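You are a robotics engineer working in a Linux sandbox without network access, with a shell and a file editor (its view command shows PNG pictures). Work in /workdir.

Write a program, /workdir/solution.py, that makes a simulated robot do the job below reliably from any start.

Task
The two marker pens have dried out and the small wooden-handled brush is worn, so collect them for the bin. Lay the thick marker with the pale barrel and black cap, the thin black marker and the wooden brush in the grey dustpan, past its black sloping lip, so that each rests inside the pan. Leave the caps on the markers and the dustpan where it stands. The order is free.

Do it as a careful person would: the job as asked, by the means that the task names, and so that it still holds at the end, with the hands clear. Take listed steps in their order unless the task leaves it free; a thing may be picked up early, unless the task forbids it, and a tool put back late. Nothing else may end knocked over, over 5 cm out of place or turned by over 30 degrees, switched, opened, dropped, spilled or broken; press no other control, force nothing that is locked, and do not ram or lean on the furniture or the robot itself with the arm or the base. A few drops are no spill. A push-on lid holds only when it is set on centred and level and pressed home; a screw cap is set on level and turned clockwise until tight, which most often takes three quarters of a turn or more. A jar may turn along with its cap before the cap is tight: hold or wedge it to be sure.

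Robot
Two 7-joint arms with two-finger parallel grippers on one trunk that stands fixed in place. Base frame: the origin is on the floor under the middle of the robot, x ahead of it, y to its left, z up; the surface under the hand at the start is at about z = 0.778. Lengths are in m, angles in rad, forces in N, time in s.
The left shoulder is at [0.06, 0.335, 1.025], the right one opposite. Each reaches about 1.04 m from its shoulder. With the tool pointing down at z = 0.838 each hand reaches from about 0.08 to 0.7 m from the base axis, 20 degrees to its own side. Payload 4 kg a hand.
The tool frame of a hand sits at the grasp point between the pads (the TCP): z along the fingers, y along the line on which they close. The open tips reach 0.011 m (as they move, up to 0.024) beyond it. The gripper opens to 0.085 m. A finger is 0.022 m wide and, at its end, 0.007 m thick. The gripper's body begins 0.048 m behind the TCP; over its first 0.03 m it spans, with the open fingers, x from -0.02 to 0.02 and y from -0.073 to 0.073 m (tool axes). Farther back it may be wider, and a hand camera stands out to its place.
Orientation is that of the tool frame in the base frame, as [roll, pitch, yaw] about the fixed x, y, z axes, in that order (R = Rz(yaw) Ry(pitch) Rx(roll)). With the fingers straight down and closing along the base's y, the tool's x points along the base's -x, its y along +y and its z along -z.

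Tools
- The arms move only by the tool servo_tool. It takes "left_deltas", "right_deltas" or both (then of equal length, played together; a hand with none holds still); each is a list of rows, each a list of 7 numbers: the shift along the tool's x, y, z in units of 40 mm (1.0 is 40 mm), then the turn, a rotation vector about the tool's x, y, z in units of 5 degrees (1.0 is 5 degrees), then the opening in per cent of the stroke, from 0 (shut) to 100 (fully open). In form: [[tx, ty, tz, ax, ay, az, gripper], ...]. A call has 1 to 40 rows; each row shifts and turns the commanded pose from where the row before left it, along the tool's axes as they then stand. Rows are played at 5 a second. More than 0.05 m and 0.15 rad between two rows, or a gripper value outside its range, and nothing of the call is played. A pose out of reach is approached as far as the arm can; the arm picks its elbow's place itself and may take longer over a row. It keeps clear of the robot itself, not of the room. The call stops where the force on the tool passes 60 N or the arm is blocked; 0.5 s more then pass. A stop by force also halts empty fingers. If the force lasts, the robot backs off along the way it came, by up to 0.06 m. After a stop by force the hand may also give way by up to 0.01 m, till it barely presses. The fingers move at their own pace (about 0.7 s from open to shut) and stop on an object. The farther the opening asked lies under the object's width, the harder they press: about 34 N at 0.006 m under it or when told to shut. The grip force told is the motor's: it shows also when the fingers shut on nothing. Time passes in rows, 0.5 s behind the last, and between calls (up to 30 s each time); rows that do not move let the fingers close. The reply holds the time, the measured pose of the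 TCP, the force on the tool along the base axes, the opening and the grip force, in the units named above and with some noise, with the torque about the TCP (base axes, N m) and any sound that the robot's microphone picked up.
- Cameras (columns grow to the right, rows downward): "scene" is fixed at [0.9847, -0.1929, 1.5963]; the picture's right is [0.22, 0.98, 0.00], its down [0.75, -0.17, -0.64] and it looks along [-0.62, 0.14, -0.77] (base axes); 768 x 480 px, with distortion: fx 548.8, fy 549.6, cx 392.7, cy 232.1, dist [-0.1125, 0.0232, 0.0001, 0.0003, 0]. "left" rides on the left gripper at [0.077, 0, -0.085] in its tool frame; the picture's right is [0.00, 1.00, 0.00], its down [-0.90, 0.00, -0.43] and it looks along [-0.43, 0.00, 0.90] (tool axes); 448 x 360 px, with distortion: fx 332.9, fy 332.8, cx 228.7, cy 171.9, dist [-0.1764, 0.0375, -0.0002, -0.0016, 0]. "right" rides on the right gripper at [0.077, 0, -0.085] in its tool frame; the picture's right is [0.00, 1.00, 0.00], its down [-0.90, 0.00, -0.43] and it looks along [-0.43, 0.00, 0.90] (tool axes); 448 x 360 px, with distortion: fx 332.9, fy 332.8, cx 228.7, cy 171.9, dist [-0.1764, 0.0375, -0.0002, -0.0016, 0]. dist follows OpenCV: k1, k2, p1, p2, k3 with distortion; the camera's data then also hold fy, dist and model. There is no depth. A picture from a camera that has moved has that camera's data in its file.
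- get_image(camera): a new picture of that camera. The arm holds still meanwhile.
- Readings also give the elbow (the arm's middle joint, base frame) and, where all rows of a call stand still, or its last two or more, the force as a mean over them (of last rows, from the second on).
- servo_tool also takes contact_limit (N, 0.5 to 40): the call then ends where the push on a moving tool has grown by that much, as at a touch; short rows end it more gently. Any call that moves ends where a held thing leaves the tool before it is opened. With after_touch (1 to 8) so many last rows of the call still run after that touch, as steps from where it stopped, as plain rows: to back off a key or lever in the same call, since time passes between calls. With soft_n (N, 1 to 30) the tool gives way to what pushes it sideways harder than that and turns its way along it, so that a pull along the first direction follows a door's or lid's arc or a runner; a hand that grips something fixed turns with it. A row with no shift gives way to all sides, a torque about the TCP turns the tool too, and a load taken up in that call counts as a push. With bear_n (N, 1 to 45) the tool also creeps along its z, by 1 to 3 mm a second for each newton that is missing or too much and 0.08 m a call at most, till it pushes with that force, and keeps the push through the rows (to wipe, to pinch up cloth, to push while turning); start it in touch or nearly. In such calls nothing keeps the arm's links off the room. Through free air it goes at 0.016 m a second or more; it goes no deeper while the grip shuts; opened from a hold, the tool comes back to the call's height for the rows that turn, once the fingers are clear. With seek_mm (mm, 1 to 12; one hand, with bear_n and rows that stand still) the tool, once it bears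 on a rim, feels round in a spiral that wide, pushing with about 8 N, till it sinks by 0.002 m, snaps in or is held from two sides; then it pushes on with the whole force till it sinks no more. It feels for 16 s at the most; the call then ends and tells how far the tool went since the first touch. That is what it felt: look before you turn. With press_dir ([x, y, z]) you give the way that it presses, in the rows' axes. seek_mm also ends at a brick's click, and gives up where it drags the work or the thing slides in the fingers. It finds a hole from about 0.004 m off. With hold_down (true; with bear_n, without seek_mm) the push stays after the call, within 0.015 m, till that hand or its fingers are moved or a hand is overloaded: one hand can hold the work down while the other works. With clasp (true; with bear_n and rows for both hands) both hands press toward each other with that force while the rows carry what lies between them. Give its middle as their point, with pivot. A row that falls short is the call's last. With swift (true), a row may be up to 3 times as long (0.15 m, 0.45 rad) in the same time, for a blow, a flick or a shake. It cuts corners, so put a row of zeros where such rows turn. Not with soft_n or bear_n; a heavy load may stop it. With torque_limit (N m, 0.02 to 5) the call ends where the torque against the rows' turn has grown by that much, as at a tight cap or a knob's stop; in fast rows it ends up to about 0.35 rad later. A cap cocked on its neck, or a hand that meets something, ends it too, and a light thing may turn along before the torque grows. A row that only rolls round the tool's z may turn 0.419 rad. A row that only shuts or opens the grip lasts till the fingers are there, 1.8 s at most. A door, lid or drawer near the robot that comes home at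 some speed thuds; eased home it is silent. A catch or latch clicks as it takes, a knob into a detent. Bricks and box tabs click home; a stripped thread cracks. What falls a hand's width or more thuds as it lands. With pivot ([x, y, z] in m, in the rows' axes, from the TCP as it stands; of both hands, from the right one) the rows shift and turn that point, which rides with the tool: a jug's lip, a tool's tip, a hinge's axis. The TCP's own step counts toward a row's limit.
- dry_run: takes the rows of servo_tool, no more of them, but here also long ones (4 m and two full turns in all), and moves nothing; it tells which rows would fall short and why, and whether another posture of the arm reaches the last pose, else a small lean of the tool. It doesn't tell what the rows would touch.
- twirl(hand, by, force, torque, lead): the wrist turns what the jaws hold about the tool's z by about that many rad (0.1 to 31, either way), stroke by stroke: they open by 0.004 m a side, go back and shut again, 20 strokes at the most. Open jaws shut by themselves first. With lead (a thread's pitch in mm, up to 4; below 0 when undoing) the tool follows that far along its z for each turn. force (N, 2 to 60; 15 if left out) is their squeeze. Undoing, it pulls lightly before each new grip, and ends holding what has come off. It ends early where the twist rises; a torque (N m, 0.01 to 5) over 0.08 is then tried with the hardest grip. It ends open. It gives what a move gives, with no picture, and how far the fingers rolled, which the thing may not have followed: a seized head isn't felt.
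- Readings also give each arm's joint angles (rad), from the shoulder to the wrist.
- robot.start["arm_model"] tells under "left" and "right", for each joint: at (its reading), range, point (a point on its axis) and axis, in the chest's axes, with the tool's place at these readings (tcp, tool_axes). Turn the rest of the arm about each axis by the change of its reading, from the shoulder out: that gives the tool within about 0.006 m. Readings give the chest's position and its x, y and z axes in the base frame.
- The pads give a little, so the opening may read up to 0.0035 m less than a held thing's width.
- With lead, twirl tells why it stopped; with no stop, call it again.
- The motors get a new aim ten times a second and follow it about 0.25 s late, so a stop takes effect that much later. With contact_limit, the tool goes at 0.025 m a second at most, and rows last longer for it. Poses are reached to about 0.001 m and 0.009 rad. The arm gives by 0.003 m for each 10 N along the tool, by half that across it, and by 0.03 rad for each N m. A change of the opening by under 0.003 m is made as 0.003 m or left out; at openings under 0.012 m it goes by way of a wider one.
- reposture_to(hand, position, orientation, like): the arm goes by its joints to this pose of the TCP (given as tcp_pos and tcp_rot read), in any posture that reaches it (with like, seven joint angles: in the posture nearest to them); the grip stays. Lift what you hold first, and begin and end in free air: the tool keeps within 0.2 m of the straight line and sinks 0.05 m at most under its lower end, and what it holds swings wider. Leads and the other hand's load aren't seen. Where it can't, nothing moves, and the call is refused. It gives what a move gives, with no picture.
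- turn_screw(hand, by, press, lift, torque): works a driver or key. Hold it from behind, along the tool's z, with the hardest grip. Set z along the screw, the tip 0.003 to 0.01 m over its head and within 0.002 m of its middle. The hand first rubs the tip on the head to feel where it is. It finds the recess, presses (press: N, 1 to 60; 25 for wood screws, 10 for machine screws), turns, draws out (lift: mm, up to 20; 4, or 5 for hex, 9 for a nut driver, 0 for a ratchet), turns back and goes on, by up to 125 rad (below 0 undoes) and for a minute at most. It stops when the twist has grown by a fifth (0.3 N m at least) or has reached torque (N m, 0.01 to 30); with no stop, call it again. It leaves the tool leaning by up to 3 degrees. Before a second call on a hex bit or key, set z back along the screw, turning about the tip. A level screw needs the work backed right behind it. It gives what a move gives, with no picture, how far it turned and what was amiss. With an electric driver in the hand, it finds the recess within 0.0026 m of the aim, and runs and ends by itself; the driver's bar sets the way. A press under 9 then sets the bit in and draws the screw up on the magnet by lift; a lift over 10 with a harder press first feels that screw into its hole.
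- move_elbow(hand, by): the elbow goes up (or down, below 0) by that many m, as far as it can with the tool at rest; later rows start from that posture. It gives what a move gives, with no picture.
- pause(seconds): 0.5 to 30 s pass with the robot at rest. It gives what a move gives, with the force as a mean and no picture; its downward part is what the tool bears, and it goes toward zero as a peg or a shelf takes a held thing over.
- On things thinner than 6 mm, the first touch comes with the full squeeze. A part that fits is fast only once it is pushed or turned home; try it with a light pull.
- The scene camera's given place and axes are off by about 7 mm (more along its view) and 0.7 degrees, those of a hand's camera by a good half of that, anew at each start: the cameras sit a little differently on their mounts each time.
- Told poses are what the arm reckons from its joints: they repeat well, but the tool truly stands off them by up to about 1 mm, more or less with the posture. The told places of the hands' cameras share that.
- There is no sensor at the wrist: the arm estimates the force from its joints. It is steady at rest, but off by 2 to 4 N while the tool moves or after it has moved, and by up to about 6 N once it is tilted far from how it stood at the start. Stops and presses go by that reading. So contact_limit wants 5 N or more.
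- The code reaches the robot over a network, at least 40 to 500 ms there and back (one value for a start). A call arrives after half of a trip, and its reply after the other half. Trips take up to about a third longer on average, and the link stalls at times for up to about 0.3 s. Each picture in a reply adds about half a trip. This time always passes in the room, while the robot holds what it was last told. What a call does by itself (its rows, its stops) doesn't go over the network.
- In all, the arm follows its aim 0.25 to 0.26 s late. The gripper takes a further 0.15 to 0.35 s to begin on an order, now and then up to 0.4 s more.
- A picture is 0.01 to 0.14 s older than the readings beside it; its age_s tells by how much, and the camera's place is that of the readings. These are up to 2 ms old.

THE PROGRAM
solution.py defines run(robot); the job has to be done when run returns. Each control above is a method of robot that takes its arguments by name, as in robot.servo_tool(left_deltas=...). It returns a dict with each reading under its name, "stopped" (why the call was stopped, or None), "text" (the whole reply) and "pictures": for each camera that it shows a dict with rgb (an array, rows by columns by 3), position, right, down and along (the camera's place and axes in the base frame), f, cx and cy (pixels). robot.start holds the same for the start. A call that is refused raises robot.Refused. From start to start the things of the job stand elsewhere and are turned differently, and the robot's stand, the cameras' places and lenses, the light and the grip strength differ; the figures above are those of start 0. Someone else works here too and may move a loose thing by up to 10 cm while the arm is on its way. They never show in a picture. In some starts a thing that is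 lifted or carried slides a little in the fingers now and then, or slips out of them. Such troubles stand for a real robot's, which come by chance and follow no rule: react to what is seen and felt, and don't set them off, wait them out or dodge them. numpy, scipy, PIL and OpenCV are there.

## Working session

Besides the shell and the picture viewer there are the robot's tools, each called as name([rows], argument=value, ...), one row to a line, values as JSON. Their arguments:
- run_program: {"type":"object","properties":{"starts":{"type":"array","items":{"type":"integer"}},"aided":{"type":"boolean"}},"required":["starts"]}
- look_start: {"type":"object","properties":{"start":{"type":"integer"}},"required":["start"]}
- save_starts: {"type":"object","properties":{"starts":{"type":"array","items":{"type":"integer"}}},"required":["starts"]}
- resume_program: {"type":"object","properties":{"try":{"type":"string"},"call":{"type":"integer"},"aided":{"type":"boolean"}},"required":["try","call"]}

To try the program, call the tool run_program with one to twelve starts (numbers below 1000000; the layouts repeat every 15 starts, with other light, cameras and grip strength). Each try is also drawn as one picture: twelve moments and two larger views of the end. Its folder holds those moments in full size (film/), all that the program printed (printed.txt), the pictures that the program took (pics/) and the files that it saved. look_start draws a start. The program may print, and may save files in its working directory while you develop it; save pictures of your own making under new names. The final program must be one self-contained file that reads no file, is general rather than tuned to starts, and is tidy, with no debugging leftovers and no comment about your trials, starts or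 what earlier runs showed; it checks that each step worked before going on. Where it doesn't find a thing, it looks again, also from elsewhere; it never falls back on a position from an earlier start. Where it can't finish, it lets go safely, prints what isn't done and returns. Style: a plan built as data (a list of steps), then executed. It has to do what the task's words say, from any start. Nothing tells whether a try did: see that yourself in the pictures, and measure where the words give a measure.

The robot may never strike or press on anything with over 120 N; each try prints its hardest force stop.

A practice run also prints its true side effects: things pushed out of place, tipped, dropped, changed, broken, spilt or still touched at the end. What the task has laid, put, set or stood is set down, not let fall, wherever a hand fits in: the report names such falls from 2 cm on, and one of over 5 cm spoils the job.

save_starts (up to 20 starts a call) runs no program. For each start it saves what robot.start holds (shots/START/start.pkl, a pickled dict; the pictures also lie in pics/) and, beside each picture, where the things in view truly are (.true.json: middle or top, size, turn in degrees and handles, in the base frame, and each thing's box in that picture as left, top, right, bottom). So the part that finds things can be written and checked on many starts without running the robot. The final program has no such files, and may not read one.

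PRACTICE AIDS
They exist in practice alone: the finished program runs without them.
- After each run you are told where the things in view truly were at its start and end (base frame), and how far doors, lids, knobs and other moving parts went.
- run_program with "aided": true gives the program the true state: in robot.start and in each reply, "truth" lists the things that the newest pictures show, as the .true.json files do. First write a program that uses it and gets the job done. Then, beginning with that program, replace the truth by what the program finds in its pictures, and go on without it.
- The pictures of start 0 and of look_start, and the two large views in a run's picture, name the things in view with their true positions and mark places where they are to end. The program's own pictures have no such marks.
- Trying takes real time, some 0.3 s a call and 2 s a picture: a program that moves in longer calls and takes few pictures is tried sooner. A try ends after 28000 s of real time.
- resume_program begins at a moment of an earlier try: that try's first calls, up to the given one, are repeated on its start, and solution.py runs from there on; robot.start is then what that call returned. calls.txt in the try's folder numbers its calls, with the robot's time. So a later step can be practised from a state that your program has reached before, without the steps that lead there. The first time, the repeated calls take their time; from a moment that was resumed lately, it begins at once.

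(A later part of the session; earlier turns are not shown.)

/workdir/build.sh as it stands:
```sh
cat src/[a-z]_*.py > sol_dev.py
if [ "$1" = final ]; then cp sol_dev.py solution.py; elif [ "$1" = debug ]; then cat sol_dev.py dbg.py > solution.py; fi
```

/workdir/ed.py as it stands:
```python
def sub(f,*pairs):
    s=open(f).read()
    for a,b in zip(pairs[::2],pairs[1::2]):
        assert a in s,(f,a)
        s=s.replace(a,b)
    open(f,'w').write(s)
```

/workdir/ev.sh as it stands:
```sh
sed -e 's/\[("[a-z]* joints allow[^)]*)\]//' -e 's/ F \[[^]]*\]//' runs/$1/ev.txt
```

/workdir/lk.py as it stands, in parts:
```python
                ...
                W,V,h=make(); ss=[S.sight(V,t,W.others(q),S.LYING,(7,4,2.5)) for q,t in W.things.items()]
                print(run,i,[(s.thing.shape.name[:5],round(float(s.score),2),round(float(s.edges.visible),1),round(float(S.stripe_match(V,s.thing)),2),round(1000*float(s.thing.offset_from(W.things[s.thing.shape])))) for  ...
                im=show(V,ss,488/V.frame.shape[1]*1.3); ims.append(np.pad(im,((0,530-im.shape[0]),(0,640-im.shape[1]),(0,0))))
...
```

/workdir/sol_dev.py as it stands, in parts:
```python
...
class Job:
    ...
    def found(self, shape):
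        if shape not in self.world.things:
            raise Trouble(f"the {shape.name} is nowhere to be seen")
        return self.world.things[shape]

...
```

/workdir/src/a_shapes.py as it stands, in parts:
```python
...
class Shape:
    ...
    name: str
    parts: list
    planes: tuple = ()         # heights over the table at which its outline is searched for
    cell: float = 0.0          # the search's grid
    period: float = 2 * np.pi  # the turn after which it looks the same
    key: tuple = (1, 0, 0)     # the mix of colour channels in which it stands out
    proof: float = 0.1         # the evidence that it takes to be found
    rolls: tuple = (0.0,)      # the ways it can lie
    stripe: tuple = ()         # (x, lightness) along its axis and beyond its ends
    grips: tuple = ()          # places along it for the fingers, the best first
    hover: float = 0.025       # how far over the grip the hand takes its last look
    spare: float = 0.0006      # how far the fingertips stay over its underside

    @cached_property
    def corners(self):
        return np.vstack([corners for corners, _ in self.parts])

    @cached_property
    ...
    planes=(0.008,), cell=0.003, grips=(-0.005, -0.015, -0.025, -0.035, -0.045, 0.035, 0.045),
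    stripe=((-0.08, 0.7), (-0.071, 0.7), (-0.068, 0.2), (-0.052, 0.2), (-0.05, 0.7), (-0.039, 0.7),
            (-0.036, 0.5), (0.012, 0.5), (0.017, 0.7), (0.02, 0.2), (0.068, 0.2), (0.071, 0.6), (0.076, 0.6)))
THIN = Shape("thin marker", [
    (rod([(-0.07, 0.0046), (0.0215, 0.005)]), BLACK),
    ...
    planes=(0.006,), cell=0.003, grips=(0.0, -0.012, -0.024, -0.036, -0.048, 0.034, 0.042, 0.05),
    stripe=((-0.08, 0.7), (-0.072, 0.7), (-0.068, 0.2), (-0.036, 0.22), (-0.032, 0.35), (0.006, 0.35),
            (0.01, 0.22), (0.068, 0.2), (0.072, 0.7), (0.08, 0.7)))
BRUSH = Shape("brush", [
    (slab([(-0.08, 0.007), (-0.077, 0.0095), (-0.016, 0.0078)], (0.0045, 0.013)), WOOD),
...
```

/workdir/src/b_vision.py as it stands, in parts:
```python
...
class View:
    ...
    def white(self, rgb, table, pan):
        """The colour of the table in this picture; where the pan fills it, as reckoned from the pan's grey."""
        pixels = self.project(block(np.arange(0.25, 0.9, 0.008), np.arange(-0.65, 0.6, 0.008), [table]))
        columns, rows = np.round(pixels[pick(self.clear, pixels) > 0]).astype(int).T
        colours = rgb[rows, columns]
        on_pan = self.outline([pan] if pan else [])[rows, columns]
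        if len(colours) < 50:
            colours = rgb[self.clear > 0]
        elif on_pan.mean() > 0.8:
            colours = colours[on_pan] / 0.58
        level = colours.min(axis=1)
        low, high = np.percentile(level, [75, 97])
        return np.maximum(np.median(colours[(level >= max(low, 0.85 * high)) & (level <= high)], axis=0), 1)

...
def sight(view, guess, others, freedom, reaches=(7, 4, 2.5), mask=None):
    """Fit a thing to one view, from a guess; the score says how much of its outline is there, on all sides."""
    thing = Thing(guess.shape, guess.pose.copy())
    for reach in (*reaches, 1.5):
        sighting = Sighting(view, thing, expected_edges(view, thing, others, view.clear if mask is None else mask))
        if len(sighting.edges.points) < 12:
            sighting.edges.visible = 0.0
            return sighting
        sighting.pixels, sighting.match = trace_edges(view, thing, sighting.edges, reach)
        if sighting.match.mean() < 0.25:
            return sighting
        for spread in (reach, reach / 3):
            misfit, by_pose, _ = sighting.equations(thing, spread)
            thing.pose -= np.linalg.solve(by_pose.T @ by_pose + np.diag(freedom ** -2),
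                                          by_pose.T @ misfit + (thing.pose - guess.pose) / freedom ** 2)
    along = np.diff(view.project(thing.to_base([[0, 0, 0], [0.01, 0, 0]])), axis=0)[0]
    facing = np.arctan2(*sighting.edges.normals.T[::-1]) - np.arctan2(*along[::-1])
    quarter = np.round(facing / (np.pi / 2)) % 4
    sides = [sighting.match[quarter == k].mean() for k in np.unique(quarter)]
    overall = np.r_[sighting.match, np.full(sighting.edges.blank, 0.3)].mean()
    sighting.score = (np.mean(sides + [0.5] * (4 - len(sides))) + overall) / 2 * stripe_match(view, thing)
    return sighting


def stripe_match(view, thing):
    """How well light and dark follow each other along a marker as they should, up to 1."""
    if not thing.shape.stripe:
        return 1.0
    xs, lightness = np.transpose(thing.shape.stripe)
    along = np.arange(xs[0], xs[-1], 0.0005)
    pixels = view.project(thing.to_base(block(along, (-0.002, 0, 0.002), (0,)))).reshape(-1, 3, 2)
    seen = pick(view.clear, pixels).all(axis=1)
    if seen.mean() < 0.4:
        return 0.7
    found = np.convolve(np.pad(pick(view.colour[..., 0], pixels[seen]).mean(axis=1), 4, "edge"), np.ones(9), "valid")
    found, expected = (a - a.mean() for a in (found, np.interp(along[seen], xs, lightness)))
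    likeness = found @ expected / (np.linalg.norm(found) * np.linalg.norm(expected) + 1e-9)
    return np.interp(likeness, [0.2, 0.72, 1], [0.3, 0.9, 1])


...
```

View /workdir/v/a.png

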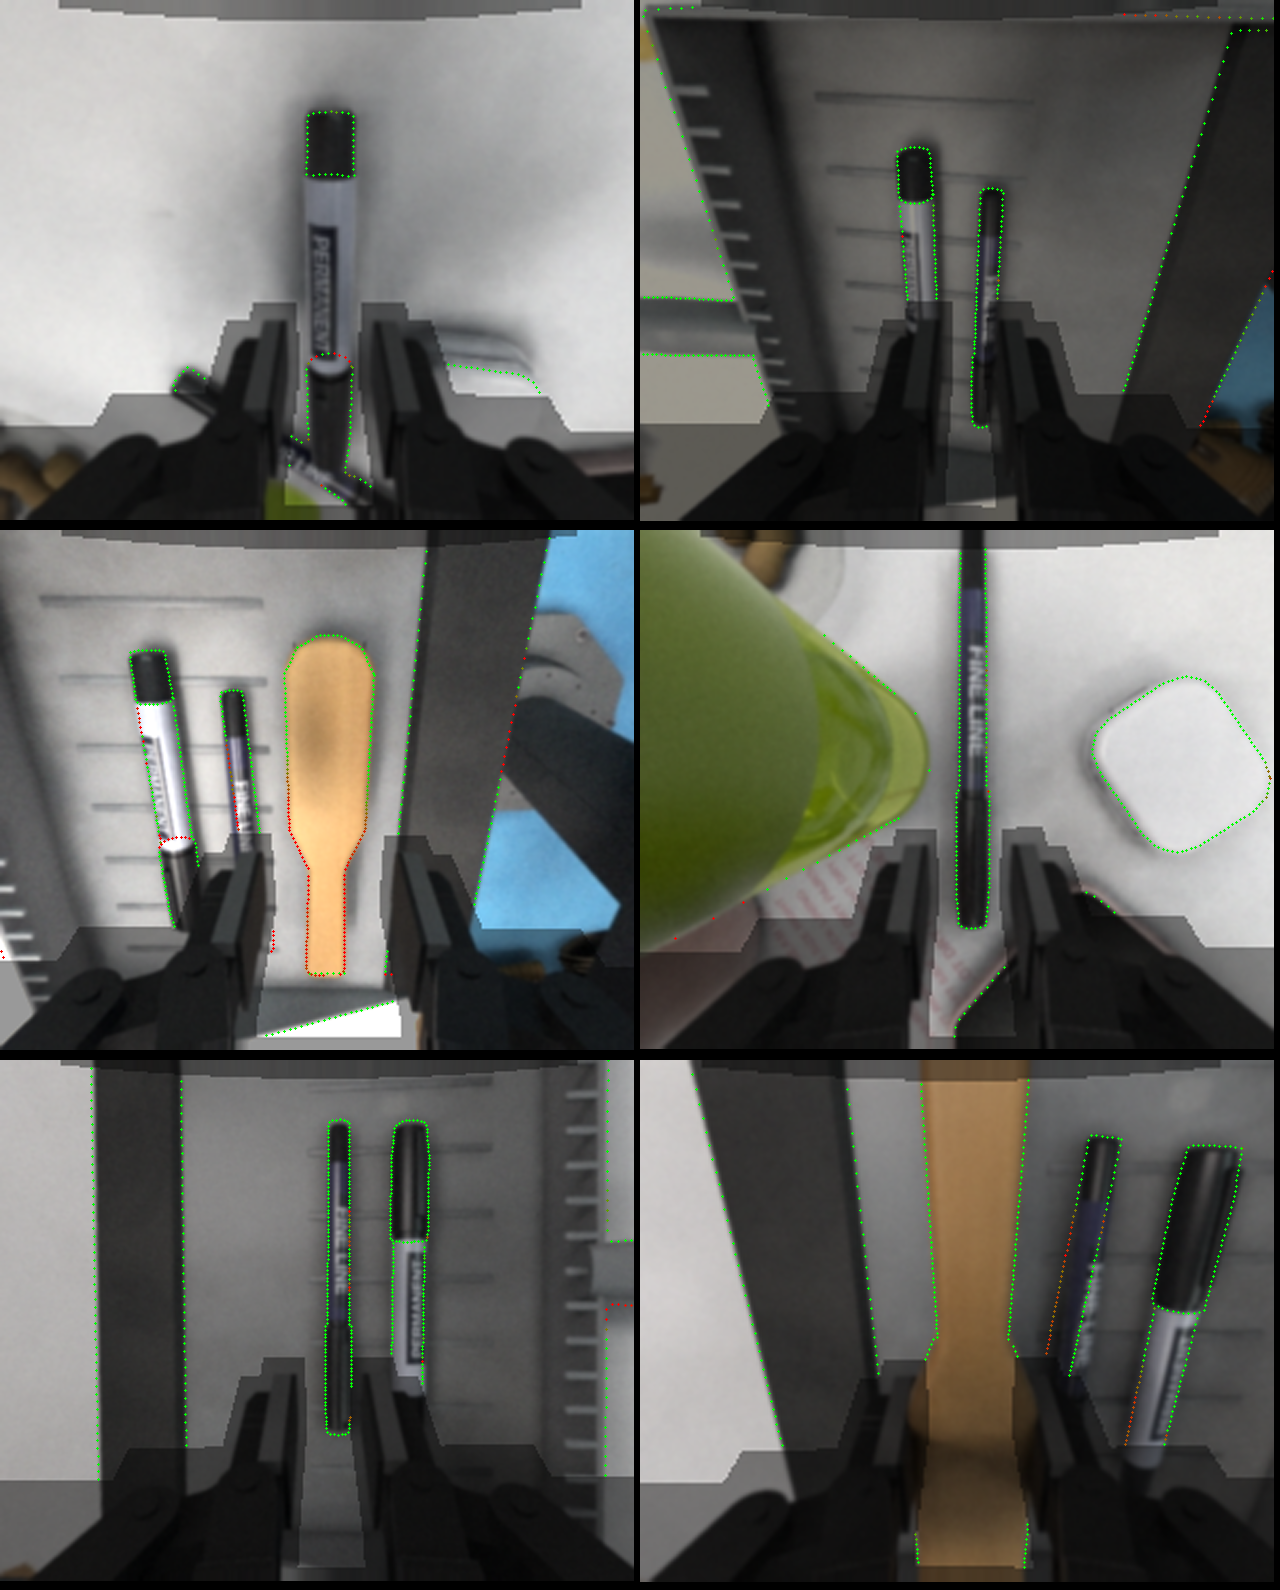

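```bash
cd /workdir && python - <<'E'
from ed import sub
sub('src/b_vision.py',
'''        elif on_pan.mean() > 0.8:
            colours = colours[on_pan] / 0.58
''','''        elif on_pan.mean() > 0.45:
            grey = np.median(colours[on_pan], axis=0)
            colours = colours[~on_pan & (colours > 1.5 * grey).all(axis=1)]
            if len(colours) < 20:
                return np.maximum(grey, 1) / 0.42
''',
'* stripe_match(view, thing)','* stripe_match(sighting)',
'''def stripe_match(view, thing):
    """How well light and dark follow each other along a marker as they should, up to 1."""
''','''def stripe_match(sighting):
    """How well light and dark follow each other along a marker as they should, up to 1."""
    view, thing = sighting.view, sighting.thing
''',
'xs, lightness = np.transpose(thing.shape.stripe)','xs, zones = zip(*thing.shape.stripe)',
'''    found, expected = (a - a.mean() for a in (found, np.interp(along[seen], xs, lightness)))
    likeness = found @ expected / (np.linalg.norm(found) * np.linalg.norm(expected) + 1e-9)
''','''    found -= found.mean()
    likeness = 0.0
    for label in thing.shape.labels:
        lightness = {"floor": 0.85 * np.median(sighting.edges.outer[:, 0]), "black": 0.19, "pale": 0.7, "label": label}
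        expected = np.interp(along[seen], xs, [lightness[zone] for zone in zones])
        expected -= expected.mean()
        likeness = max(likeness, found @ expected / (np.linalg.norm(found) * np.linalg.norm(expected) + 1e-9))
''')
sub('src/a_shapes.py',
'''# (x, lightness) along its axis and beyond its ends
''','''# (x, zone) along its axis and beyond its ends
    labels: tuple = ()         # how light its label may look, as it is turned
''',
'''    stripe=((-0.08, 0.7), (-0.071, 0.7), (-0.068, 0.2), (-0.052, 0.2), (-0.05, 0.7), (-0.039, 0.7),
            (-0.036, 0.5), (0.012, 0.5), (0.017, 0.7), (0.02, 0.2), (0.068, 0.2), (0.071, 0.6), (0.076, 0.6)))
''','''    stripe=((-0.08, "floor"), (-0.071, "floor"), (-0.068, "black"), (-0.052, "black"), (-0.05, "pale"),
            (-0.039, "pale"), (-0.036, "label"), (0.012, "label"), (0.017, "pale"), (0.02, "black"),
            (0.068, "black"), (0.071, "floor"), (0.075, "floor")), labels=(0.5, 0.68))
''',
'''    stripe=((-0.08, 0.7), (-0.072, 0.7), (-0.068, 0.2), (-0.036, 0.22), (-0.032, 0.35), (0.006, 0.35),
            (0.01, 0.22), (0.068, 0.2), (0.072, 0.7), (0.08, 0.7)))
''','''    stripe=((-0.08, "floor"), (-0.072, "floor"), (-0.068, "black"), (-0.037, "black"), (-0.033, "label"),
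            (0.006, "label"), (0.01, "black"), (0.068, "black"), (0.072, "floor"), (0.08, "floor")),
    labels=(0.24, 0.42))
''')
sub('lk.py','S.stripe_match(V,s.thing)','S.stripe_match(s)')
E
sh build.sh debug; python lk.py 008_start8:59,91,19 008_start1:74,57,43
```

```text
008_start8 19 [('earbu', 0.88, 0.3, 1.0, 1), ('thick', 0.74, 1.0, 0.93, 2), ('thin ', 0.85, 0.4, 0.98, 3)]
008_start8 59 [('dustp', 0.91, 0.5, 1.0, 4), ('thick', 0.96, 0.6, 0.97, 1), ('thin ', 0.87, 0.7, 0.87, 2)]
008_start8 91 [('dustp', 0.85, 0.3, 1.0, 6), ('thick', 0.81, 0.9, 0.97, 1), ('thin ', 0.86, 0.5, 0.92, 1), ('brush', 1.0, 1.0, 1.0, 1)]
008_start1 43 [('bottl', 0.81, 0.3, 1.0, 0), ('earbu', 0.97, 1.0, 1.0, 1), ('thin ', 0.83, 0.9, 0.93, 1)]
008_start1 57 [('dustp', 0.86, 0.4, 1.0, 2), ('thick', 0.97, 0.7, 0.97, 1), ('thin ', 0.93, 1.0, 0.96, 2)]
008_start1 74 [('thick', 0.89, 0.8, 0.94, 1), ('thin ', 0.69, 0.6, 0.92, 11), ('brush', 0.87, 0.6, 1.0, 1)]
```

run_program(starts=[102,103,104,107,108,109,110,111], aided=true)

```text
start 102: the program ran to its end; ended at 357 s after 145 calls; force stops 0; side effects: none; picture: runs/009_start102/film.png
truly, at the start (base frame, m): thick marker middle [0.654, 0.053, 0.794], turned 4.0 degrees; dustpan top [0.402, -0.342, 0.791], turned -104.0 degrees; thin marker middle [0.658, 0.131, 0.792], turned -126.0 degrees; suede brush middle [0.518, -0.039, 0.8], turned 43.0 degrees; bottle cap middle [0.675, 0.174, 0.958], turned -93.0 degrees; mobile phone middle [0.504, 0.154, 0.791], turned -77.0 degrees; flask cap middle [0.664, 0.269, 0.991], turned -93.0 degrees; earbud case lid middle [0.604, 0.087, 0.804], turned to -0.0 degrees (shut 0.0, open 105.0); drinking bottle middle [0.675, 0.174, 0.872], turned -93.0 degrees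; earbud case middle [0.604, 0.087, 0.793], turned -93.0 degrees; thin marker cap middle [0.617, 0.162, 0.793], turned -126.0 degrees; vacuum flask middle [0.664, 0.269, 0.883], turned -93.0 degrees; thick marker cap middle [0.651, 0.102, 0.795], turned 4.0 degrees; dustpan middle [0.411, -0.305, 0.818], turned -104.0 degrees; peanut middle [0.755, 0.15, 0.793], turned -63.0 degrees; peanut middle [0.765, 0.18, 0.793], turned -23.0 degrees
truly, at the end (base frame, m): thick marker middle [0.412, -0.327, 0.807], turned 81.0 degrees; dustpan top [0.402, -0.342, 0.791], turned -104.0 degrees; thin marker middle [0.399, -0.331, 0.795], turned 91.0 degrees; suede brush middle [0.518, -0.039, 0.8], turned 43.0 degrees; flask cap middle [0.664, 0.269, 0.991], turned -93.0 degrees; bottle cap middle [0.675, 0.174, 0.958], turned -93.0 degrees; vacuum flask middle [0.664, 0.269, 0.883], turned -93.0 degrees; top boot upper from the left pile of two middle [0.438, -0.667, 0.861]; bottom boot upper from the left pile of two middle [0.439, -0.667, 0.853]; drinking bottle middle [0.675, 0.174, 0.872], turned -93.0 degrees; mobile phone middle [0.504, 0.154, 0.791], turned -77.0 degrees; leather offcut middle [0.309, -0.791, 0.787], turned -103.0 degrees; leather offcut middle [0.362, -0.775, 0.787], turned -103.0 degrees; earbud case lid middle [0.604, 0.087, 0.804], turned to -0.0 degrees (shut 0.0, open 105.0); top boot upper from the right pile of two middle [0.457, -0.864, 0.862]; earbud case middle [0.604, 0.087, 0.793], turned -93.0 degrees
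truly, parts that move: earbud case lid turns from 0 (shut) to 105 (open) degrees: -0 at the start, -0 to -0 on the way, -0 at the end
grip: the thin marker is not seen where it was
grip: the thin marker is not seen where it was
grip: the fingers did not shut on the thick marker as they should
grip: the thick marker is not seen where it was
Not in the dustpan: thick marker, thin marker, brush

start 103: the program ran to its end; ended at 170 s after 78 calls; force stops 0; side effects: none; picture: runs/009_start103/film.png
truly, at the start (base frame, m): thick marker middle [0.652, 0.105, 0.779], turned 6.0 degrees; dustpan top [0.402, -0.227, 0.776], turned 88.0 degrees; thin marker middle [0.652, 0.184, 0.777], turned -124.0 degrees; suede brush middle [0.444, 0.095, 0.785], turned -3.0 degrees; flask cap middle [0.653, 0.322, 0.976], turned -91.0 degrees; bottle cap middle [0.668, 0.227, 0.943], turned -91.0 degrees; vacuum flask middle [0.653, 0.322, 0.868], turned -91.0 degrees; mobile phone middle [0.498, 0.201, 0.776], turned -75.0 degrees; drinking bottle middle [0.668, 0.227, 0.857], turned -91.0 degrees; dustpan middle [0.401, -0.264, 0.803], turned 88.0 degrees; thin marker cap middle [0.611, 0.213, 0.778], turned -124.0 degrees; earbud case lid middle [0.601, 0.138, 0.789], turned to -0.0 degrees (shut 0.0, open 105.0); earbud case middle [0.601, 0.138, 0.778], turned -91.0 degrees; thick marker cap middle [0.646, 0.155, 0.78], turned 6.0 degrees; single boot upper from beside the row middle [0.715, -0.066, 0.825]; peanut middle [0.75, 0.268, 0.778], turned 48.0 degrees
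truly, at the end (base frame, m): thick marker middle [0.408, -0.247, 0.782], turned 87.0 degrees; dustpan top [0.402, -0.227, 0.776], turned 88.0 degrees; thin marker middle [0.396, -0.213, 0.781], turned 89.0 degrees; suede brush middle [0.407, -0.175, 0.789], turned -1.0 degrees; dustpan middle [0.401, -0.264, 0.803], turned 88.0 degrees; thick marker cap middle [0.358, -0.245, 0.784], turned 87.0 degrees; thin marker cap middle [0.447, -0.214, 0.782], turned 89.0 degrees; flask cap middle [0.653, 0.322, 0.976], turned -91.0 degrees; bottle cap middle [0.668, 0.227, 0.943], turned -91.0 degrees; vacuum flask middle [0.653, 0.322, 0.868], turned -91.0 degrees; drinking bottle middle [0.668, 0.227, 0.857], turned -91.0 degrees; mobile phone middle [0.498, 0.201, 0.776], turned -75.0 degrees; single boot upper from beside the row middle [0.715, -0.066, 0.825]; earbud case lid middle [0.601, 0.138, 0.789], turned to -0.0 degrees (shut 0.0, open 105.0); earbud case middle [0.601, 0.138, 0.778], turned -91.0 degrees; top boot upper from the left pile of two middle [0.465, -0.622, 0.846]
truly, parts that move: earbud case lid turns from 0 (shut) to 105 (open) degrees: -0 at the start, -0 to -0 on the way, -0 at the end
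Both markers and the brush lie in the dustpan.

start 104: the program ran to its end; ended at 239 s after 118 calls; force stops 0; side effects: none; picture: runs/009_start104/film.png
truly, at the start (base frame, m): thick marker middle [0.695, 0.12, 0.794], turned 8.0 degrees; dustpan top [0.466, -0.241, 0.792], turned -79.0 degrees; thin marker middle [0.693, 0.199, 0.792], turned -122.0 degrees; suede brush middle [0.489, 0.081, 0.801], turned -155.0 degrees; dustpan middle [0.459, -0.204, 0.818], turned -79.0 degrees; mobile phone middle [0.537, 0.21, 0.791], turned -73.0 degrees; bottle cap middle [0.706, 0.242, 0.959], turned -89.0 degrees; flask cap middle [0.688, 0.337, 0.991], turned -89.0 degrees; earbud case lid middle [0.643, 0.151, 0.805], turned to -0.0 degrees (shut 0.0, open 105.0); drinking bottle middle [0.706, 0.242, 0.873], turned -89.0 degrees; earbud case middle [0.643, 0.15, 0.793], turned -89.0 degrees; thin marker cap middle [0.65, 0.226, 0.793], turned -122.0 degrees; vacuum flask middle [0.688, 0.337, 0.884], turned -89.0 degrees; thick marker cap middle [0.688, 0.169, 0.795], turned 8.0 degrees; single boot upper from beside the row middle [0.764, -0.049, 0.84]
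truly, at the end (base frame, m): thick marker middle [0.469, -0.223, 0.798], turned 100.0 degrees; dustpan top [0.466, -0.241, 0.792], turned -79.0 degrees; thin marker middle [0.465, -0.257, 0.796], turned -79.0 degrees; suede brush middle [0.475, -0.295, 0.805], turned -169.0 degrees; dustpan middle [0.459, -0.204, 0.818], turned -79.0 degrees; thick marker cap middle [0.42, -0.232, 0.799], turned 100.0 degrees; thin marker cap middle [0.515, -0.248, 0.796], turned -79.0 degrees; single boot upper from beside the row middle [0.764, -0.049, 0.84]; top boot upper from the left pile of two middle [0.535, -0.614, 0.862]; tie cord middle [0.687, -0.5, 0.78]; bottom boot upper from the left pile of two middle [0.537, -0.614, 0.853]
truly, parts that move: earbud case lid turns from 0 (shut) to 105 (open) degrees: -0 at the start, -0 to -0 on the way, -0 at the end
carry: stopped in row 16 (left hand): the held thing left the tool; the commanded pose is now the measured one
Both markers and the brush lie in the dustpan.

start 107: the program ran to its end; ended at 208 s after 85 calls; force stops 0; side effects: none; picture: runs/009_start107/film.png
truly, at the start (base frame, m): thick marker middle [0.654, 0.114, 0.786], turned 5.0 degrees; dustpan top [0.37, -0.137, 0.783], turned 104.0 degrees; thin marker middle [0.655, 0.193, 0.783], turned -125.0 degrees; suede brush middle [0.456, 0.108, 0.792], turned -2.0 degrees; flask cap middle [0.658, 0.331, 0.983], turned -92.0 degrees; bottle cap middle [0.671, 0.236, 0.95], turned -92.0 degrees; dustpan middle [0.379, -0.173, 0.81], turned 104.0 degrees; vacuum flask middle [0.658, 0.331, 0.875], turned -92.0 degrees; mobile phone middle [0.501, 0.212, 0.783], turned -76.0 degrees; drinking bottle middle [0.671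, 0.236, 0.864], turned -92.0 degrees; thin marker cap middle [0.614, 0.223, 0.785], turned -125.0 degrees; earbud case lid middle [0.603, 0.148, 0.796], turned to -0.0 degrees (shut 0.0, open 105.0); earbud case middle [0.603, 0.147, 0.785], turned -92.0 degrees; thick marker cap middle [0.649, 0.164, 0.787], turned 5.0 degrees; single boot upper from beside the row middle [0.714, -0.058, 0.832]; peanut middle [0.755, 0.275, 0.785], turned 47.0 degrees
truly, at the end (base frame, m): thick marker middle [0.565, 0.051, 0.786], turned -20.0 degrees; dustpan top [0.37, -0.137, 0.783], turned 104.0 degrees; thin marker middle [0.655, 0.193, 0.783], turned -125.0 degrees; suede brush middle [0.456, 0.108, 0.792], turned -2.0 degrees; flask cap middle [0.658, 0.331, 0.983], turned -92.0 degrees; bottle cap middle [0.671, 0.236, 0.95], turned -92.0 degrees; vacuum flask middle [0.658, 0.331, 0.875], turned -92.0 degrees; top boot upper from the left pile of two middle [0.455, -0.61, 0.853]; bottom boot upper from the left pile of two middle [0.456, -0.61, 0.844]; drinking bottle middle [0.671, 0.236, 0.864], turned -92.0 degrees; mobile phone middle [0.501, 0.212, 0.783], turned -76.0 degrees; leather offcut middle [0.329, -0.737, 0.779], turned -102.0 degrees; leather offcut middle [0.382, -0.72, 0.779], turned -102.0 degrees; thin marker cap middle [0.614, 0.223, 0.785], turned -125.0 degrees; earbud case lid middle [0.603, 0.148, 0.796], turned to -0.0 degrees (shut 0.0, open 105.0); earbud case middle [0.603, 0.147, 0.785], turned -92.0 degrees
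truly, parts that move: earbud case lid turns from 0 (shut) to 105 (open) degrees: -0 at the start, -0 to -0 on the way, -0 at the end
carry: the left arm fell short
Putting it down on the spot: the left arm fell short
reach: the left arm fell short
reach: the left arm fell short
reach: the left arm fell short
Not in the dustpan: thick marker, thin marker, brush

start 108: the program ran to its end; ended at 253 s after 111 calls; force stops 0; side effects: none; picture: runs/009_start108/film.png
truly, at the start (base frame, m): thick marker middle [0.667, 0.093, 0.795], turned 6.0 degrees; dustpan top [0.422, -0.218, 0.793], turned 89.0 degrees; thin marker middle [0.668, 0.172, 0.793], turned -124.0 degrees; suede brush middle [0.403, 0.012, 0.802], turned 7.0 degrees; dustpan middle [0.421, -0.256, 0.819], turned 89.0 degrees; flask cap middle [0.669, 0.31, 0.992], turned -91.0 degrees; bottle cap middle [0.683, 0.215, 0.96], turned -91.0 degrees; mobile phone middle [0.513, 0.189, 0.792], turned -75.0 degrees; vacuum flask middle [0.669, 0.31, 0.885], turned -91.0 degrees; drinking bottle middle [0.683, 0.215, 0.874], turned -91.0 degrees; earbud case lid middle [0.616, 0.126, 0.806], turned to -0.0 degrees (shut 0.0, open 105.0); thin marker cap middle [0.626, 0.201, 0.794], turned -124.0 degrees; earbud case middle [0.616, 0.126, 0.794], turned -91.0 degrees; single boot upper from beside the row middle [0.729, -0.078, 0.841]; thick marker cap middle [0.662, 0.142, 0.796], turned 6.0 degrees
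truly, at the end (base frame, m): thick marker middle [0.413, -0.235, 0.799], turned -92.0 degrees; dustpan top [0.422, -0.218, 0.793], turned 89.0 degrees; thin marker middle [0.503, -0.075, 0.796], turned -49.0 degrees; suede brush middle [0.403, 0.012, 0.802], turned 7.0 degrees; flask cap middle [0.669, 0.31, 0.992], turned -91.0 degrees; bottle cap middle [0.683, 0.215, 0.96], turned -91.0 degrees; vacuum flask middle [0.669, 0.31, 0.885], turned -91.0 degrees; top boot upper from the left pile of two middle [0.477, -0.634, 0.863]; drinking bottle middle [0.683, 0.215, 0.874], turned -91.0 degrees; bottom boot upper from the left pile of two middle [0.478, -0.634, 0.854]; mobile phone middle [0.513, 0.189, 0.792], turned -75.0 degrees; leather offcut middle [0.353, -0.762, 0.788], turned -101.0 degrees; leather offcut middle [0.405, -0.745, 0.788], turned -101.0 degrees; earbud case lid middle [0.616, 0.126, 0.806], turned to -0.0 degrees (shut 0.0, open 105.0); earbud case middle [0.616, 0.126, 0.794], turned -91.0 degrees; top boot upper from the right pile of two middle [0.503, -0.83, 0.863]
truly, parts that move: earbud case lid turns from 0 (shut) to 105 (open) degrees: -0 at the start, -0 to -0 on the way, -0 at the end
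carry: stopped in row 8 (left hand): the held thing left the tool; the commanded pose is now the measured one
grip: the thin marker is not seen where it was
grip: the thin marker is not seen where it was
grip: the fingers did not shut on the thick marker as they should
Not in the dustpan: thick marker, thin marker, brush

start 109: the program ran to its end; ended at 291 s after 112 calls; force stops 0; side effects: none; picture: runs/009_start109/film.png
truly, at the start (base frame, m): thick marker middle [0.635, 0.137, 0.792], turned 10.0 degrees; dustpan top [0.413, -0.273, 0.79], turned -83.0 degrees; thin marker middle [0.63, 0.215, 0.79], turned -120.0 degrees; suede brush middle [0.382, 0.036, 0.799], turned -107.0 degrees; flask cap middle [0.622, 0.353, 0.989], turned -87.0 degrees; bottle cap middle [0.643, 0.259, 0.957], turned -87.0 degrees; vacuum flask middle [0.622, 0.353, 0.882], turned -87.0 degrees; drinking bottle middle [0.643, 0.259, 0.871], turned -87.0 degrees; mobile phone middle [0.474, 0.222, 0.79], turned -71.0 degrees; thin marker cap middle [0.587, 0.241, 0.792], turned -120.0 degrees; earbud case lid middle [0.582, 0.166, 0.803], turned to -0.0 degrees (shut 0.0, open 105.0); dustpan middle [0.409, -0.235, 0.817], turned -83.0 degrees; earbud case middle [0.582, 0.165, 0.791], turned -87.0 degrees; thick marker cap middle [0.626, 0.185, 0.794], turned 10.0 degrees; peanut middle [0.722, 0.305, 0.791], turned 52.0 degrees; peanut middle [0.725, 0.244, 0.791], turned -57.0 degrees
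truly, at the end (base frame, m): thick marker middle [0.403, -0.258, 0.796], turned -84.0 degrees; dustpan top [0.413, -0.273, 0.79], turned -83.0 degrees; thin marker middle [0.498, -0.006, 0.79], turned -122.0 degrees; suede brush middle [0.382, 0.036, 0.799], turned -107.0 degrees; flask cap middle [0.622, 0.353, 0.989], turned -87.0 degrees; bottle cap middle [0.643, 0.259, 0.957], turned -87.0 degrees; vacuum flask middle [0.622, 0.353, 0.882], turned -87.0 degrees; drinking bottle middle [0.643, 0.259, 0.871], turned -87.0 degrees; mobile phone middle [0.474, 0.222, 0.79], turned -71.0 degrees; top boot upper from the left pile of two middle [0.496, -0.602, 0.86]; bottom boot upper from the left pile of two middle [0.497, -0.602, 0.851]; earbud case lid middle [0.582, 0.166, 0.803], turned to -0.0 degrees (shut 0.0, open 105.0); leather offcut middle [0.381, -0.739, 0.786], turned -97.0 degrees; earbud case middle [0.582, 0.165, 0.791], turned -87.0 degrees; leather offcut middle [0.432, -0.718, 0.786], turned -97.0 degrees; peanut middle [0.722, 0.305, 0.791], turned 52.0 degrees
truly, parts that move: earbud case lid turns from 0 (shut) to 105 (open) degrees: -0 at the start, -0 to -0 on the way, -0 at the end
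carry: stopped in row 9 (left hand): the held thing left the tool; the commanded pose is now the measured one
carry: stopped in row 7 (left hand): the held thing left the tool; the commanded pose is now the measured one
grip: the thick marker is not seen where it was
grip: the thick marker is not seen where it was
Not in the dustpan: thick marker, thin marker, brush

start 110: the program ran to its end; ended at 178 s after 82 calls; force stops 0; side effects: none; picture: runs/009_start110/film.png
truly, at the start (base frame, m): thick marker middle [0.655, 0.169, 0.796], turned 9.0 degrees; dustpan top [0.446, -0.201, 0.793], turned -10.0 degrees; thin marker middle [0.652, 0.248, 0.794], turned -121.0 degrees; suede brush middle [0.468, 0.086, 0.802], turned -161.0 degrees; flask cap middle [0.646, 0.385, 0.993], turned -89.0 degrees; bottle cap middle [0.665, 0.291, 0.96], turned -89.0 degrees; vacuum flask middle [0.646, 0.385, 0.885], turned -89.0 degrees; drinking bottle middle [0.665, 0.291, 0.874], turned -89.0 degrees; mobile phone middle [0.496, 0.257, 0.793], turned -73.0 degrees; dustpan middle [0.409, -0.195, 0.82], turned -10.0 degrees; thin marker cap middle [0.609, 0.275, 0.795], turned -121.0 degrees; earbud case lid middle [0.602, 0.199, 0.806], turned to -0.0 degrees (shut 0.0, open 105.0); earbud case middle [0.602, 0.199, 0.795], turned -89.0 degrees; thick marker cap middle [0.647, 0.218, 0.797], turned 9.0 degrees; peanut middle [0.746, 0.336, 0.795], turned 51.0 degrees; peanut middle [0.754, 0.306, 0.795], turned -18.0 degrees
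truly, at the end (base frame, m): thick marker middle [0.43, -0.206, 0.799], turned -11.0 degrees; dustpan top [0.446, -0.201, 0.793], turned -10.0 degrees; thin marker middle [0.463, -0.199, 0.798], turned -9.0 degrees; suede brush middle [0.499, -0.212, 0.806], turned -100.0 degrees; dustpan middle [0.409, -0.195, 0.82], turned -10.0 degrees; thick marker cap middle [0.439, -0.157, 0.801], turned -11.0 degrees; thin marker cap middle [0.455, -0.249, 0.799], turned -9.0 degrees; flask cap middle [0.646, 0.385, 0.993], turned -89.0 degrees; bottle cap middle [0.665, 0.291, 0.96], turned -89.0 degrees; vacuum flask middle [0.646, 0.385, 0.885], turned -89.0 degrees; drinking bottle middle [0.665, 0.291, 0.874], turned -89.0 degrees; mobile phone middle [0.496, 0.257, 0.793], turned -73.0 degrees; earbud case lid middle [0.602, 0.199, 0.806], turned to -0.0 degrees (shut 0.0, open 105.0); earbud case middle [0.602, 0.199, 0.795], turned -89.0 degrees; single boot upper from beside the row middle [0.725, 0.001, 0.842]; tie cord middle [0.652, -0.451, 0.782]
truly, parts that move: earbud case lid turns from 0 (shut) to 105 (open) degrees: -0 at the start, -0 to -0 on the way, -0 at the end
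Both markers and the brush lie in the dustpan.

start 111: the program ran to its end; ended at 177 s after 89 calls; force stops 0; side effects: none; picture: runs/009_start111/film.png
truly, at the start (base frame, m): thick marker middle [0.717, 0.142, 0.789], turned 8.0 degrees; dustpan top [0.483, -0.178, 0.786], turned 91.0 degrees; thin marker middle [0.714, 0.22, 0.787], turned -122.0 degrees; suede brush middle [0.578, 0.063, 0.795], turned 99.0 degrees; dustpan middle [0.483, -0.216, 0.813], turned 91.0 degrees; mobile phone middle [0.559, 0.232, 0.786], turned -73.0 degrees; flask cap middle [0.71, 0.358, 0.986], turned -89.0 degrees; bottle cap middle [0.728, 0.264, 0.953], turned -89.0 degrees; earbud case lid middle [0.664, 0.172, 0.799], turned to -0.0 degrees (shut 0.0, open 105.0); drinking bottle middle [0.728, 0.264, 0.867], turned -89.0 degrees; vacuum flask middle [0.71, 0.358, 0.878], turned -89.0 degrees; earbud case middle [0.664, 0.172, 0.788], turned -89.0 degrees; thin marker cap middle [0.672, 0.248, 0.788], turned -122.0 degrees; thick marker cap middle [0.709, 0.19, 0.79], turned 8.0 degrees
truly, at the end (base frame, m): thick marker middle [0.478, -0.199, 0.792], turned -90.0 degrees; dustpan top [0.483, -0.178, 0.786], turned 91.0 degrees; thin marker middle [0.477, -0.165, 0.791], turned 92.0 degrees; suede brush middle [0.484, -0.126, 0.799], turned -179.0 degrees; dustpan middle [0.483, -0.216, 0.813], turned 91.0 degrees; thick marker cap middle [0.527, -0.199, 0.794], turned -90.0 degrees; thin marker cap middle [0.528, -0.164, 0.792], turned 92.0 degrees; flask cap middle [0.71, 0.358, 0.986], turned -89.0 degrees; bottle cap middle [0.728, 0.264, 0.953], turned -89.0 degrees; vacuum flask middle [0.71, 0.358, 0.878], turned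 -89.0 degrees; mobile phone middle [0.559, 0.232, 0.786], turned -73.0 degrees; drinking bottle middle [0.728, 0.264, 0.867], turned -89.0 degrees; single boot upper from beside the row middle [0.785, -0.028, 0.835]; earbud case lid middle [0.664, 0.172, 0.799], turned to -0.0 degrees (shut 0.0, open 105.0); earbud case middle [0.664, 0.172, 0.788], turned -89.0 degrees
truly, parts that move: earbud case lid turns from 0 (shut) to 105 (open) degrees: -0 at the start, -0 to -0 on the way, -0 at the end
Both markers and the brush lie in the dustpan.
```

```bash
cd /workdir; cat > sm.sh <<'E'
for r in "$@"; do echo == $r; sh ev.sh $r | grep "found\| move \|MOVED\|TROUBLE\|NEW[0-9][0-9]\|Error" | sed -e 's/ cpu.*//' -e 's/\(dustp\|bottl\|flask\|phone\|earbu\) [0-9.]*\/[0-9.]*\/e[0-9]\.[0-9] \([^N]\)/\2/g' -e 's/\(dustp\|bottl\|flask\|phone\|earbu\) [0-9.]*\/[0-9.]*\/e[0-9]\.[0-9] \([^N]\)/\2/g' | cut -c1-170; done
E
sh sm.sh 009_start102 009_start108 009_start109; sh ev.sh 009_start107 | grep -v "look\|held" | sed -n 14,50p | cut -c1-230
```

```text
== 009_start102
  15.6   found dustp/e4.2 bottl/e1.1 flask/e0.5 phone/e2.6 earbu/e0.6 thick/e134.9 thin /e299.5 brush/e1.3 table 0.7844 0.786
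  37.9   move left places_in_pan along -0.045 w 0.0130 [ 0. -6. -4.] clear [16.0, 6.0]
  52.4    MOVED thin marker [ 0.654  0.135  0.792 -3.77  -0.02 ] [ 0.654  0.135  0.824 -3.77  -0.02 ]
  56.8    MOVED thin marker [ 0.654  0.135  0.824 -3.77  -0.02 ] [ 0.539 -0.068  0.83   1.274 -0.04 ]
  62.0    MOVED thin marker [ 0.539 -0.068  0.83   1.274 -0.04 ] [ 0.404 -0.33   0.826  0.035 -0.02 ]
  69.0    MOVED thin marker [ 0.404 -0.33   0.826  0.035 -0.039] [ 0.404 -0.331  0.795  0.017 -0.02 ]
 105.5    look right #43 thin  0.66/0.9/e542.1 NEW67
 114.8   move right places_in_pan along 0.0 w 0.0091 [180.   6.   0.] clear [-2.0, 30.0]
 114.8   TROUBLE grip the thin marker is not seen where it was
 145.3   found dustp/e3.0 bottl/e0.6 flask/e0.2 phone/e2.2 earbu/e0.3 thick/e2.3 thin /e539.9 brush/e0.9 table 0.7858 0.786
 180.4   move right places_in_pan along -0.005 w 0.0133 [ 0. -6. -4.] clear [6.0, 24.0]
 212.3    MOVED thick marker [ 0.407 -0.329  0.808  2.88  -0.021] [ 0.407 -0.325  0.807  2.813  0.12 ]
 214.8    look right #88 thick 0.79/1.0/e4.7 NEW11
 227.8    look right #94 thin  0.75/0.8/e484.8 NEW67
 236.2   move right places_in_pan along 0.0 w 0.0091 [180.   0.   0.] clear [-2.0, 30.0]
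 239.5   TROUBLE grip the thin marker is not seen where it was
 267.6   found dustp/e2.8 bottl/e0.6 flask/e0.3 phone/e1.9 earbu/e0.8 thick/e554.6 thin /e534.0 brush/e0.9 table 0.7861 0.786
 288.8   move left places_in_pan along -0.005 w 0.0133 [180. -18.   4.] clear [4.0, 20.0]
 303.7   TROUBLE grip the fingers did not shut on the thick marker as they should
 327.8   found dustp/e2.9 bottl/e0.7 flask/e1.1 phone/e1.9 earbu/e0.7 thick/e555.1 thin /e533.9 brush/e0.8 table 0.7861 0.786
 349.5   move left places_in_pan along -0.005 w 0.0133 [180. -18.   4.] clear [4.0, 20.0]
 349.5   TROUBLE grip the thick marker is not seen where it was
== 009_start108
  13.7   found dustp/e2.6 bottl/e0.8 flask/e1.3 phone/e1.6 earbu/e0.3 thick/e1.0 thin /e2.4 brush/e1.1 table 0.7866 0.788
  31.7   move left places_in_pan along -0.025 w 0.0131 [0. 0. 0.] clear [24.0, 16.0]
  76.0   move left places_in_pan along -0.048 w 0.0088 [ 0. -6. -8.] clear [22.0, 10.0]
  95.4   TROUBLE carry stopped in row 8 (left hand): the held thing left the tool; the commanded pose is now the measured one
 119.1   found dustp/e3.1 bottl/e0.3 flask/e1.3 phone/e1.5 earbu/e0.7 thick/e2.1 thin /e263.7 brush/e1.1 table 0.7876 0.788
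 140.8   move left places_in_pan along 0.0 w 0.0091 [180.   0.   0.] clear [-2.0, 30.0]
 140.8   TROUBLE grip the thin marker is not seen where it was
 166.2   found dustp/e2.5 bottl/e0.5 flask/e0.7 phone/e1.5 earbu/e0.6 thick/e2.1 thin /e264.6 brush/e1.2 table 0.7875 0.788
 188.0   move left places_in_pan along 0.0 w 0.0091 [180.   0.   0.] clear [-2.0, 30.0]
 188.0   TROUBLE grip the thin marker is not seen where it was
 213.4   found dustp/e3.6 bottl/e1.0 flask/e1.2 phone/e1.6 earbu/e0.7 thick/e660.6 thin /e414.8 brush/e1.2 table 0.7874 0.788
 234.2   move left places_in_pan along -0.015 w 0.0132 [180. -18.  -4.] clear [10.0, 12.0]
 247.5   TROUBLE grip the fingers did not shut on the thick marker as they should
== 009_start109
  17.3   found dustp/e2.0 bottl/e0.7 flask/e1.0 phone/e1.4 earbu/e0.8 thick/e1.9 thin /e2.5 brush/e1.6 table 0.7850 0.785
  36.6   move left places_in_pan along -0.005 w 0.0133 [ 0. -6.  0.] clear [6.0, 24.0]
  91.5   move left places_in_pan along -0.048 w 0.0088 [  0. -12.  -4.] clear [22.0, 12.0]
 111.2   TROUBLE carry stopped in row 9 (left hand): the held thing left the tool; the commanded pose is now the measured one
 137.2   found dustp/e1.4 bottl/e0.6 flask/e0.4 phone/e0.8 earbu/e1.2 thick/e496.8 thin /e271.1 brush/e1.0 table 0.7853 0.785
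 156.9   move left places_in_pan along -0.005 w 0.0133 [0. 6. 0.] clear [30.0, 30.0]
 172.9    MOVED thin marker [ 0.499  0.069  0.79  -3.857 -0.04 ] [ 0.499  0.069  0.822 -3.857 -0.039]
 175.8    MOVED thin marker [ 0.499  0.069  0.822 -3.857 -0.039] [ 0.494 -0.003  0.79  -3.7   -0.   ]
 175.8   TROUBLE carry stopped in row 7 (left hand): the held thing left the tool; the commanded pose is now the measured one
 203.0   found dustp/e1.2 bottl/e0.5 flask/e0.8 phone/e0.8 earbu/e1.0 thick/e439.3 thin /e418.4 brush/e0.8 table 0.7853 0.785
 225.1   move left places_in_pan along -0.005 w 0.0133 [0. 6. 0.] clear [30.0, 30.0]
 229.3   TROUBLE grip the thick marker is not seen where it was
 256.9   found dustp/e1.3 bottl/e0.9 flask/e1.1 phone/e0.9 earbu/e1.0 thick/e439.4 thin /e781.9 brush/e0.9 table 0.7853 0.785
 279.0   move left places_in_pan along -0.005 w 0.0133 [0. 6. 0.] clear [30.0, 30.0]
 282.8   TROUBLE grip the thick marker is not seen where it was
  32.1   move left places_in_pan along -0.005 w 0.0133 [0. 0. 0.] clear [6.0, 24.0]
  32.1 GRIP thick marker call 17
  34.5      servo l 4 [0.6537, 0.1158, 0.8248] g 0.0252 0.1 q [3.0, -1.3, 1.8, 1.1, 1.2, 1.5, 0.6]  
  35.9      servo l 2 [0.6555, 0.1156, 0.824] g 0.0252 0.2 q [3.0, -1.3, 1.8, 1.1, 1.2, 1.5, 0.6]  
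  40.2      servo l 21 [0.6552, 0.1154, 0.8025] g 0.0252 0.1 q [3.0, -1.3, 1.9, 1.1, 1.2, 1.5, 0.6] stopped in row 18 (left hand): the force on the tool changed by as much as was asked; the commanded  
  41.2      servo l 2 [0.6551, 0.115, 0.8035] g 0.0252 0.0 q [3.0, -1.3, 1.9, 1.1, 1.2, 1.5, 0.6]  
  43.1      servo l 4 [0.6551, 0.115, 0.8036] g 0.0144 37.5 q [3.0, -1.3, 1.9, 1.1, 1.2, 1.5, 0.6]  
  43.1   table (np.float64(0.7787403947346287), 0.0007)
  43.1 LIFT thick marker call 23
  45.1      servo l 7 [0.655, 0.1155, 0.8356] g 0.014 37.9 q [3.0, -1.3, 1.8, 1.0, 1.2, 1.5, 0.6]  
  45.1 CARRY thick marker call 24
  47.3      servo l 13 [0.5684, 0.0551, 0.8363] g 0.014 37.8 q [3.1, -1.3, 1.7, 1.3, 1.3, 1.5, 0.7]  [('left hand out of reach, approached as far as the arm can', 'row 7 (row 7: joint 1 at its end (1 is at the shoulder); short by 
  48.2      servo l 6 [0.5649, 0.0527, 0.8361] g 0.014 37.7 q [3.1, -1.3, 1.7, 1.3, 1.3, 1.6, 0.7]  [('left hand out of reach, approached as far as the arm can', 'row 1 (row 1: joint 1 at its end (1 is at the shoulder); short by 0
  48.2   TROUBLE carry the left arm fell short
  48.2 FREE_HAND call 26
  48.2 CARRY thick marker call 26
  49.3      servo l 8 [0.565, 0.0528, 0.836] g 0.014 38.0 q [3.1, -1.3, 1.7, 1.3, 1.3, 1.6, 0.7]  [('left hand out of reach, approached as far as the arm can', 'row 1 (row 1: joint 1 at its end (1 is at the shoulder); short by 0.0
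  50.1      servo l 5 [0.5648, 0.0518, 0.8358] g 0.014 37.4 q [3.1, -1.3, 1.7, 1.3, 1.3, 1.6, 0.7]  [('left hand out of reach, approached as far as the arm can', 'row 1 (row 1: joint 1 at its end (1 is at the shoulder); short by 0
  50.1   TROUBLE carry the left arm fell short
  55.7      servo l 40 [0.5651, 0.0514, 0.8035] g 0.014 38.0 q [3.1, -1.3, 1.7, 1.4, 1.3, 1.5, 0.7] stopped in row 25 (left hand): the force on the tool changed by as much as was asked; the commanded  
  57.6      servo l 4 [0.565, 0.0513, 0.8035] g 0.0204 0.1 q [3.1, -1.3, 1.7, 1.4, 1.3, 1.5, 0.7]  
  60.0      servo l 8 [0.5664, 0.0539, 0.8688] g 0.0204 0.1 q [3.1, -1.2, 1.7, 1.3, 1.2, 1.6, 0.7]  
  60.9      servo l 23 [0.5653, 0.0536, 0.8703] g 0.0204 0.0 q [3.1, -1.2, 1.7, 1.3, 1.2, 1.6, 0.7]  [('left hand out of reach, approached as far as the arm can', 'row 1 (row 1: joint 1 at its end (1 is at the shoulder); short by 
  64.5      servo l 15 [0.4719, 0.3002, 1.1611] g 0.0204 0.1 q [2.3, -0.6, 1.4, 1.3, 0.7, 1.9, 2.0]  
  64.5 SURVEY call 33
  65.8      servo l 3 [0.4704, 0.2999, 1.159] g 0.0204 0.1 q [2.3, -0.6, 1.4, 1.3, 0.7, 1.9, 2.0]  
  68.1      servo l 4 [0.4704, 0.2999, 1.159] g 0.0848 0.0 q [2.3, -0.6, 1.4, 1.3, 0.7, 1.9, 2.0]  
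  73.6      servo r 23 [0.4004, -0.2202, 1.1408] g 0.0852 0.0 q [-0.4, 0.4, -1.0, 1.3, 0.2, 1.8, 2.4]  
  77.5      servo l 12 [0.4406, 0.1195, 1.1202] g 0.0848 0.1 q [2.9, -0.8, 1.6, 1.2, 0.7, 1.9, 2.0]  
  81.8      servo l 16 [0.5902, 0.1307, 1.0904] g 0.0848 0.0 q [3.1, -0.9, 1.6, 0.8, 1.0, 1.9, 0.9]  
  81.8   found dustp/e2.0 bottl/e0.6 flask/e0.8 phone/e0.2 earbu/e0.5 thick/e2.5 thin /e2.4 brush/e1.0 table 0.7781 0.778
  81.8 REACH thick marker call 43
  94.0      servo r 23 [0.2697, -0.6002, 1.1495] g 0.0852 0.1 q [-1.2, 0.1, -0.4, 1.4, 0.0, 1.6, 2.1]  
  96.4      servo l 4 [0.59, 0.1303, 1.0907] g 0.0252 0.1 q [3.1, -0.9, 1.6, 0.8, 1.0, 1.9, 0.9]  
  99.5      servo l 12 [0.5805, 0.0992, 1.0298] g 0.0252 0.0 q [3.0, -0.9, 1.8, 1.1, 0.9, 1.7, -0.3]  
 102.9      servo l 13 [0.5704, 0.0696, 0.9602] g 0.0252 0.0 q [3.1, -1.0, 1.7, 1.2, 1.1, 1.6, -1.6]  [('left hand out of reach, approached as far as the arm can', 'row 12 (row 12: joint 1 at its end (1 is at the shoulder); short 
 104.0      servo l 2 [0.5706, 0.0699, 0.9581] g 0.0252 0.1 q [3.1, -1.1, 1.6, 1.2, 1.2, 1.7, -1.7]  
```

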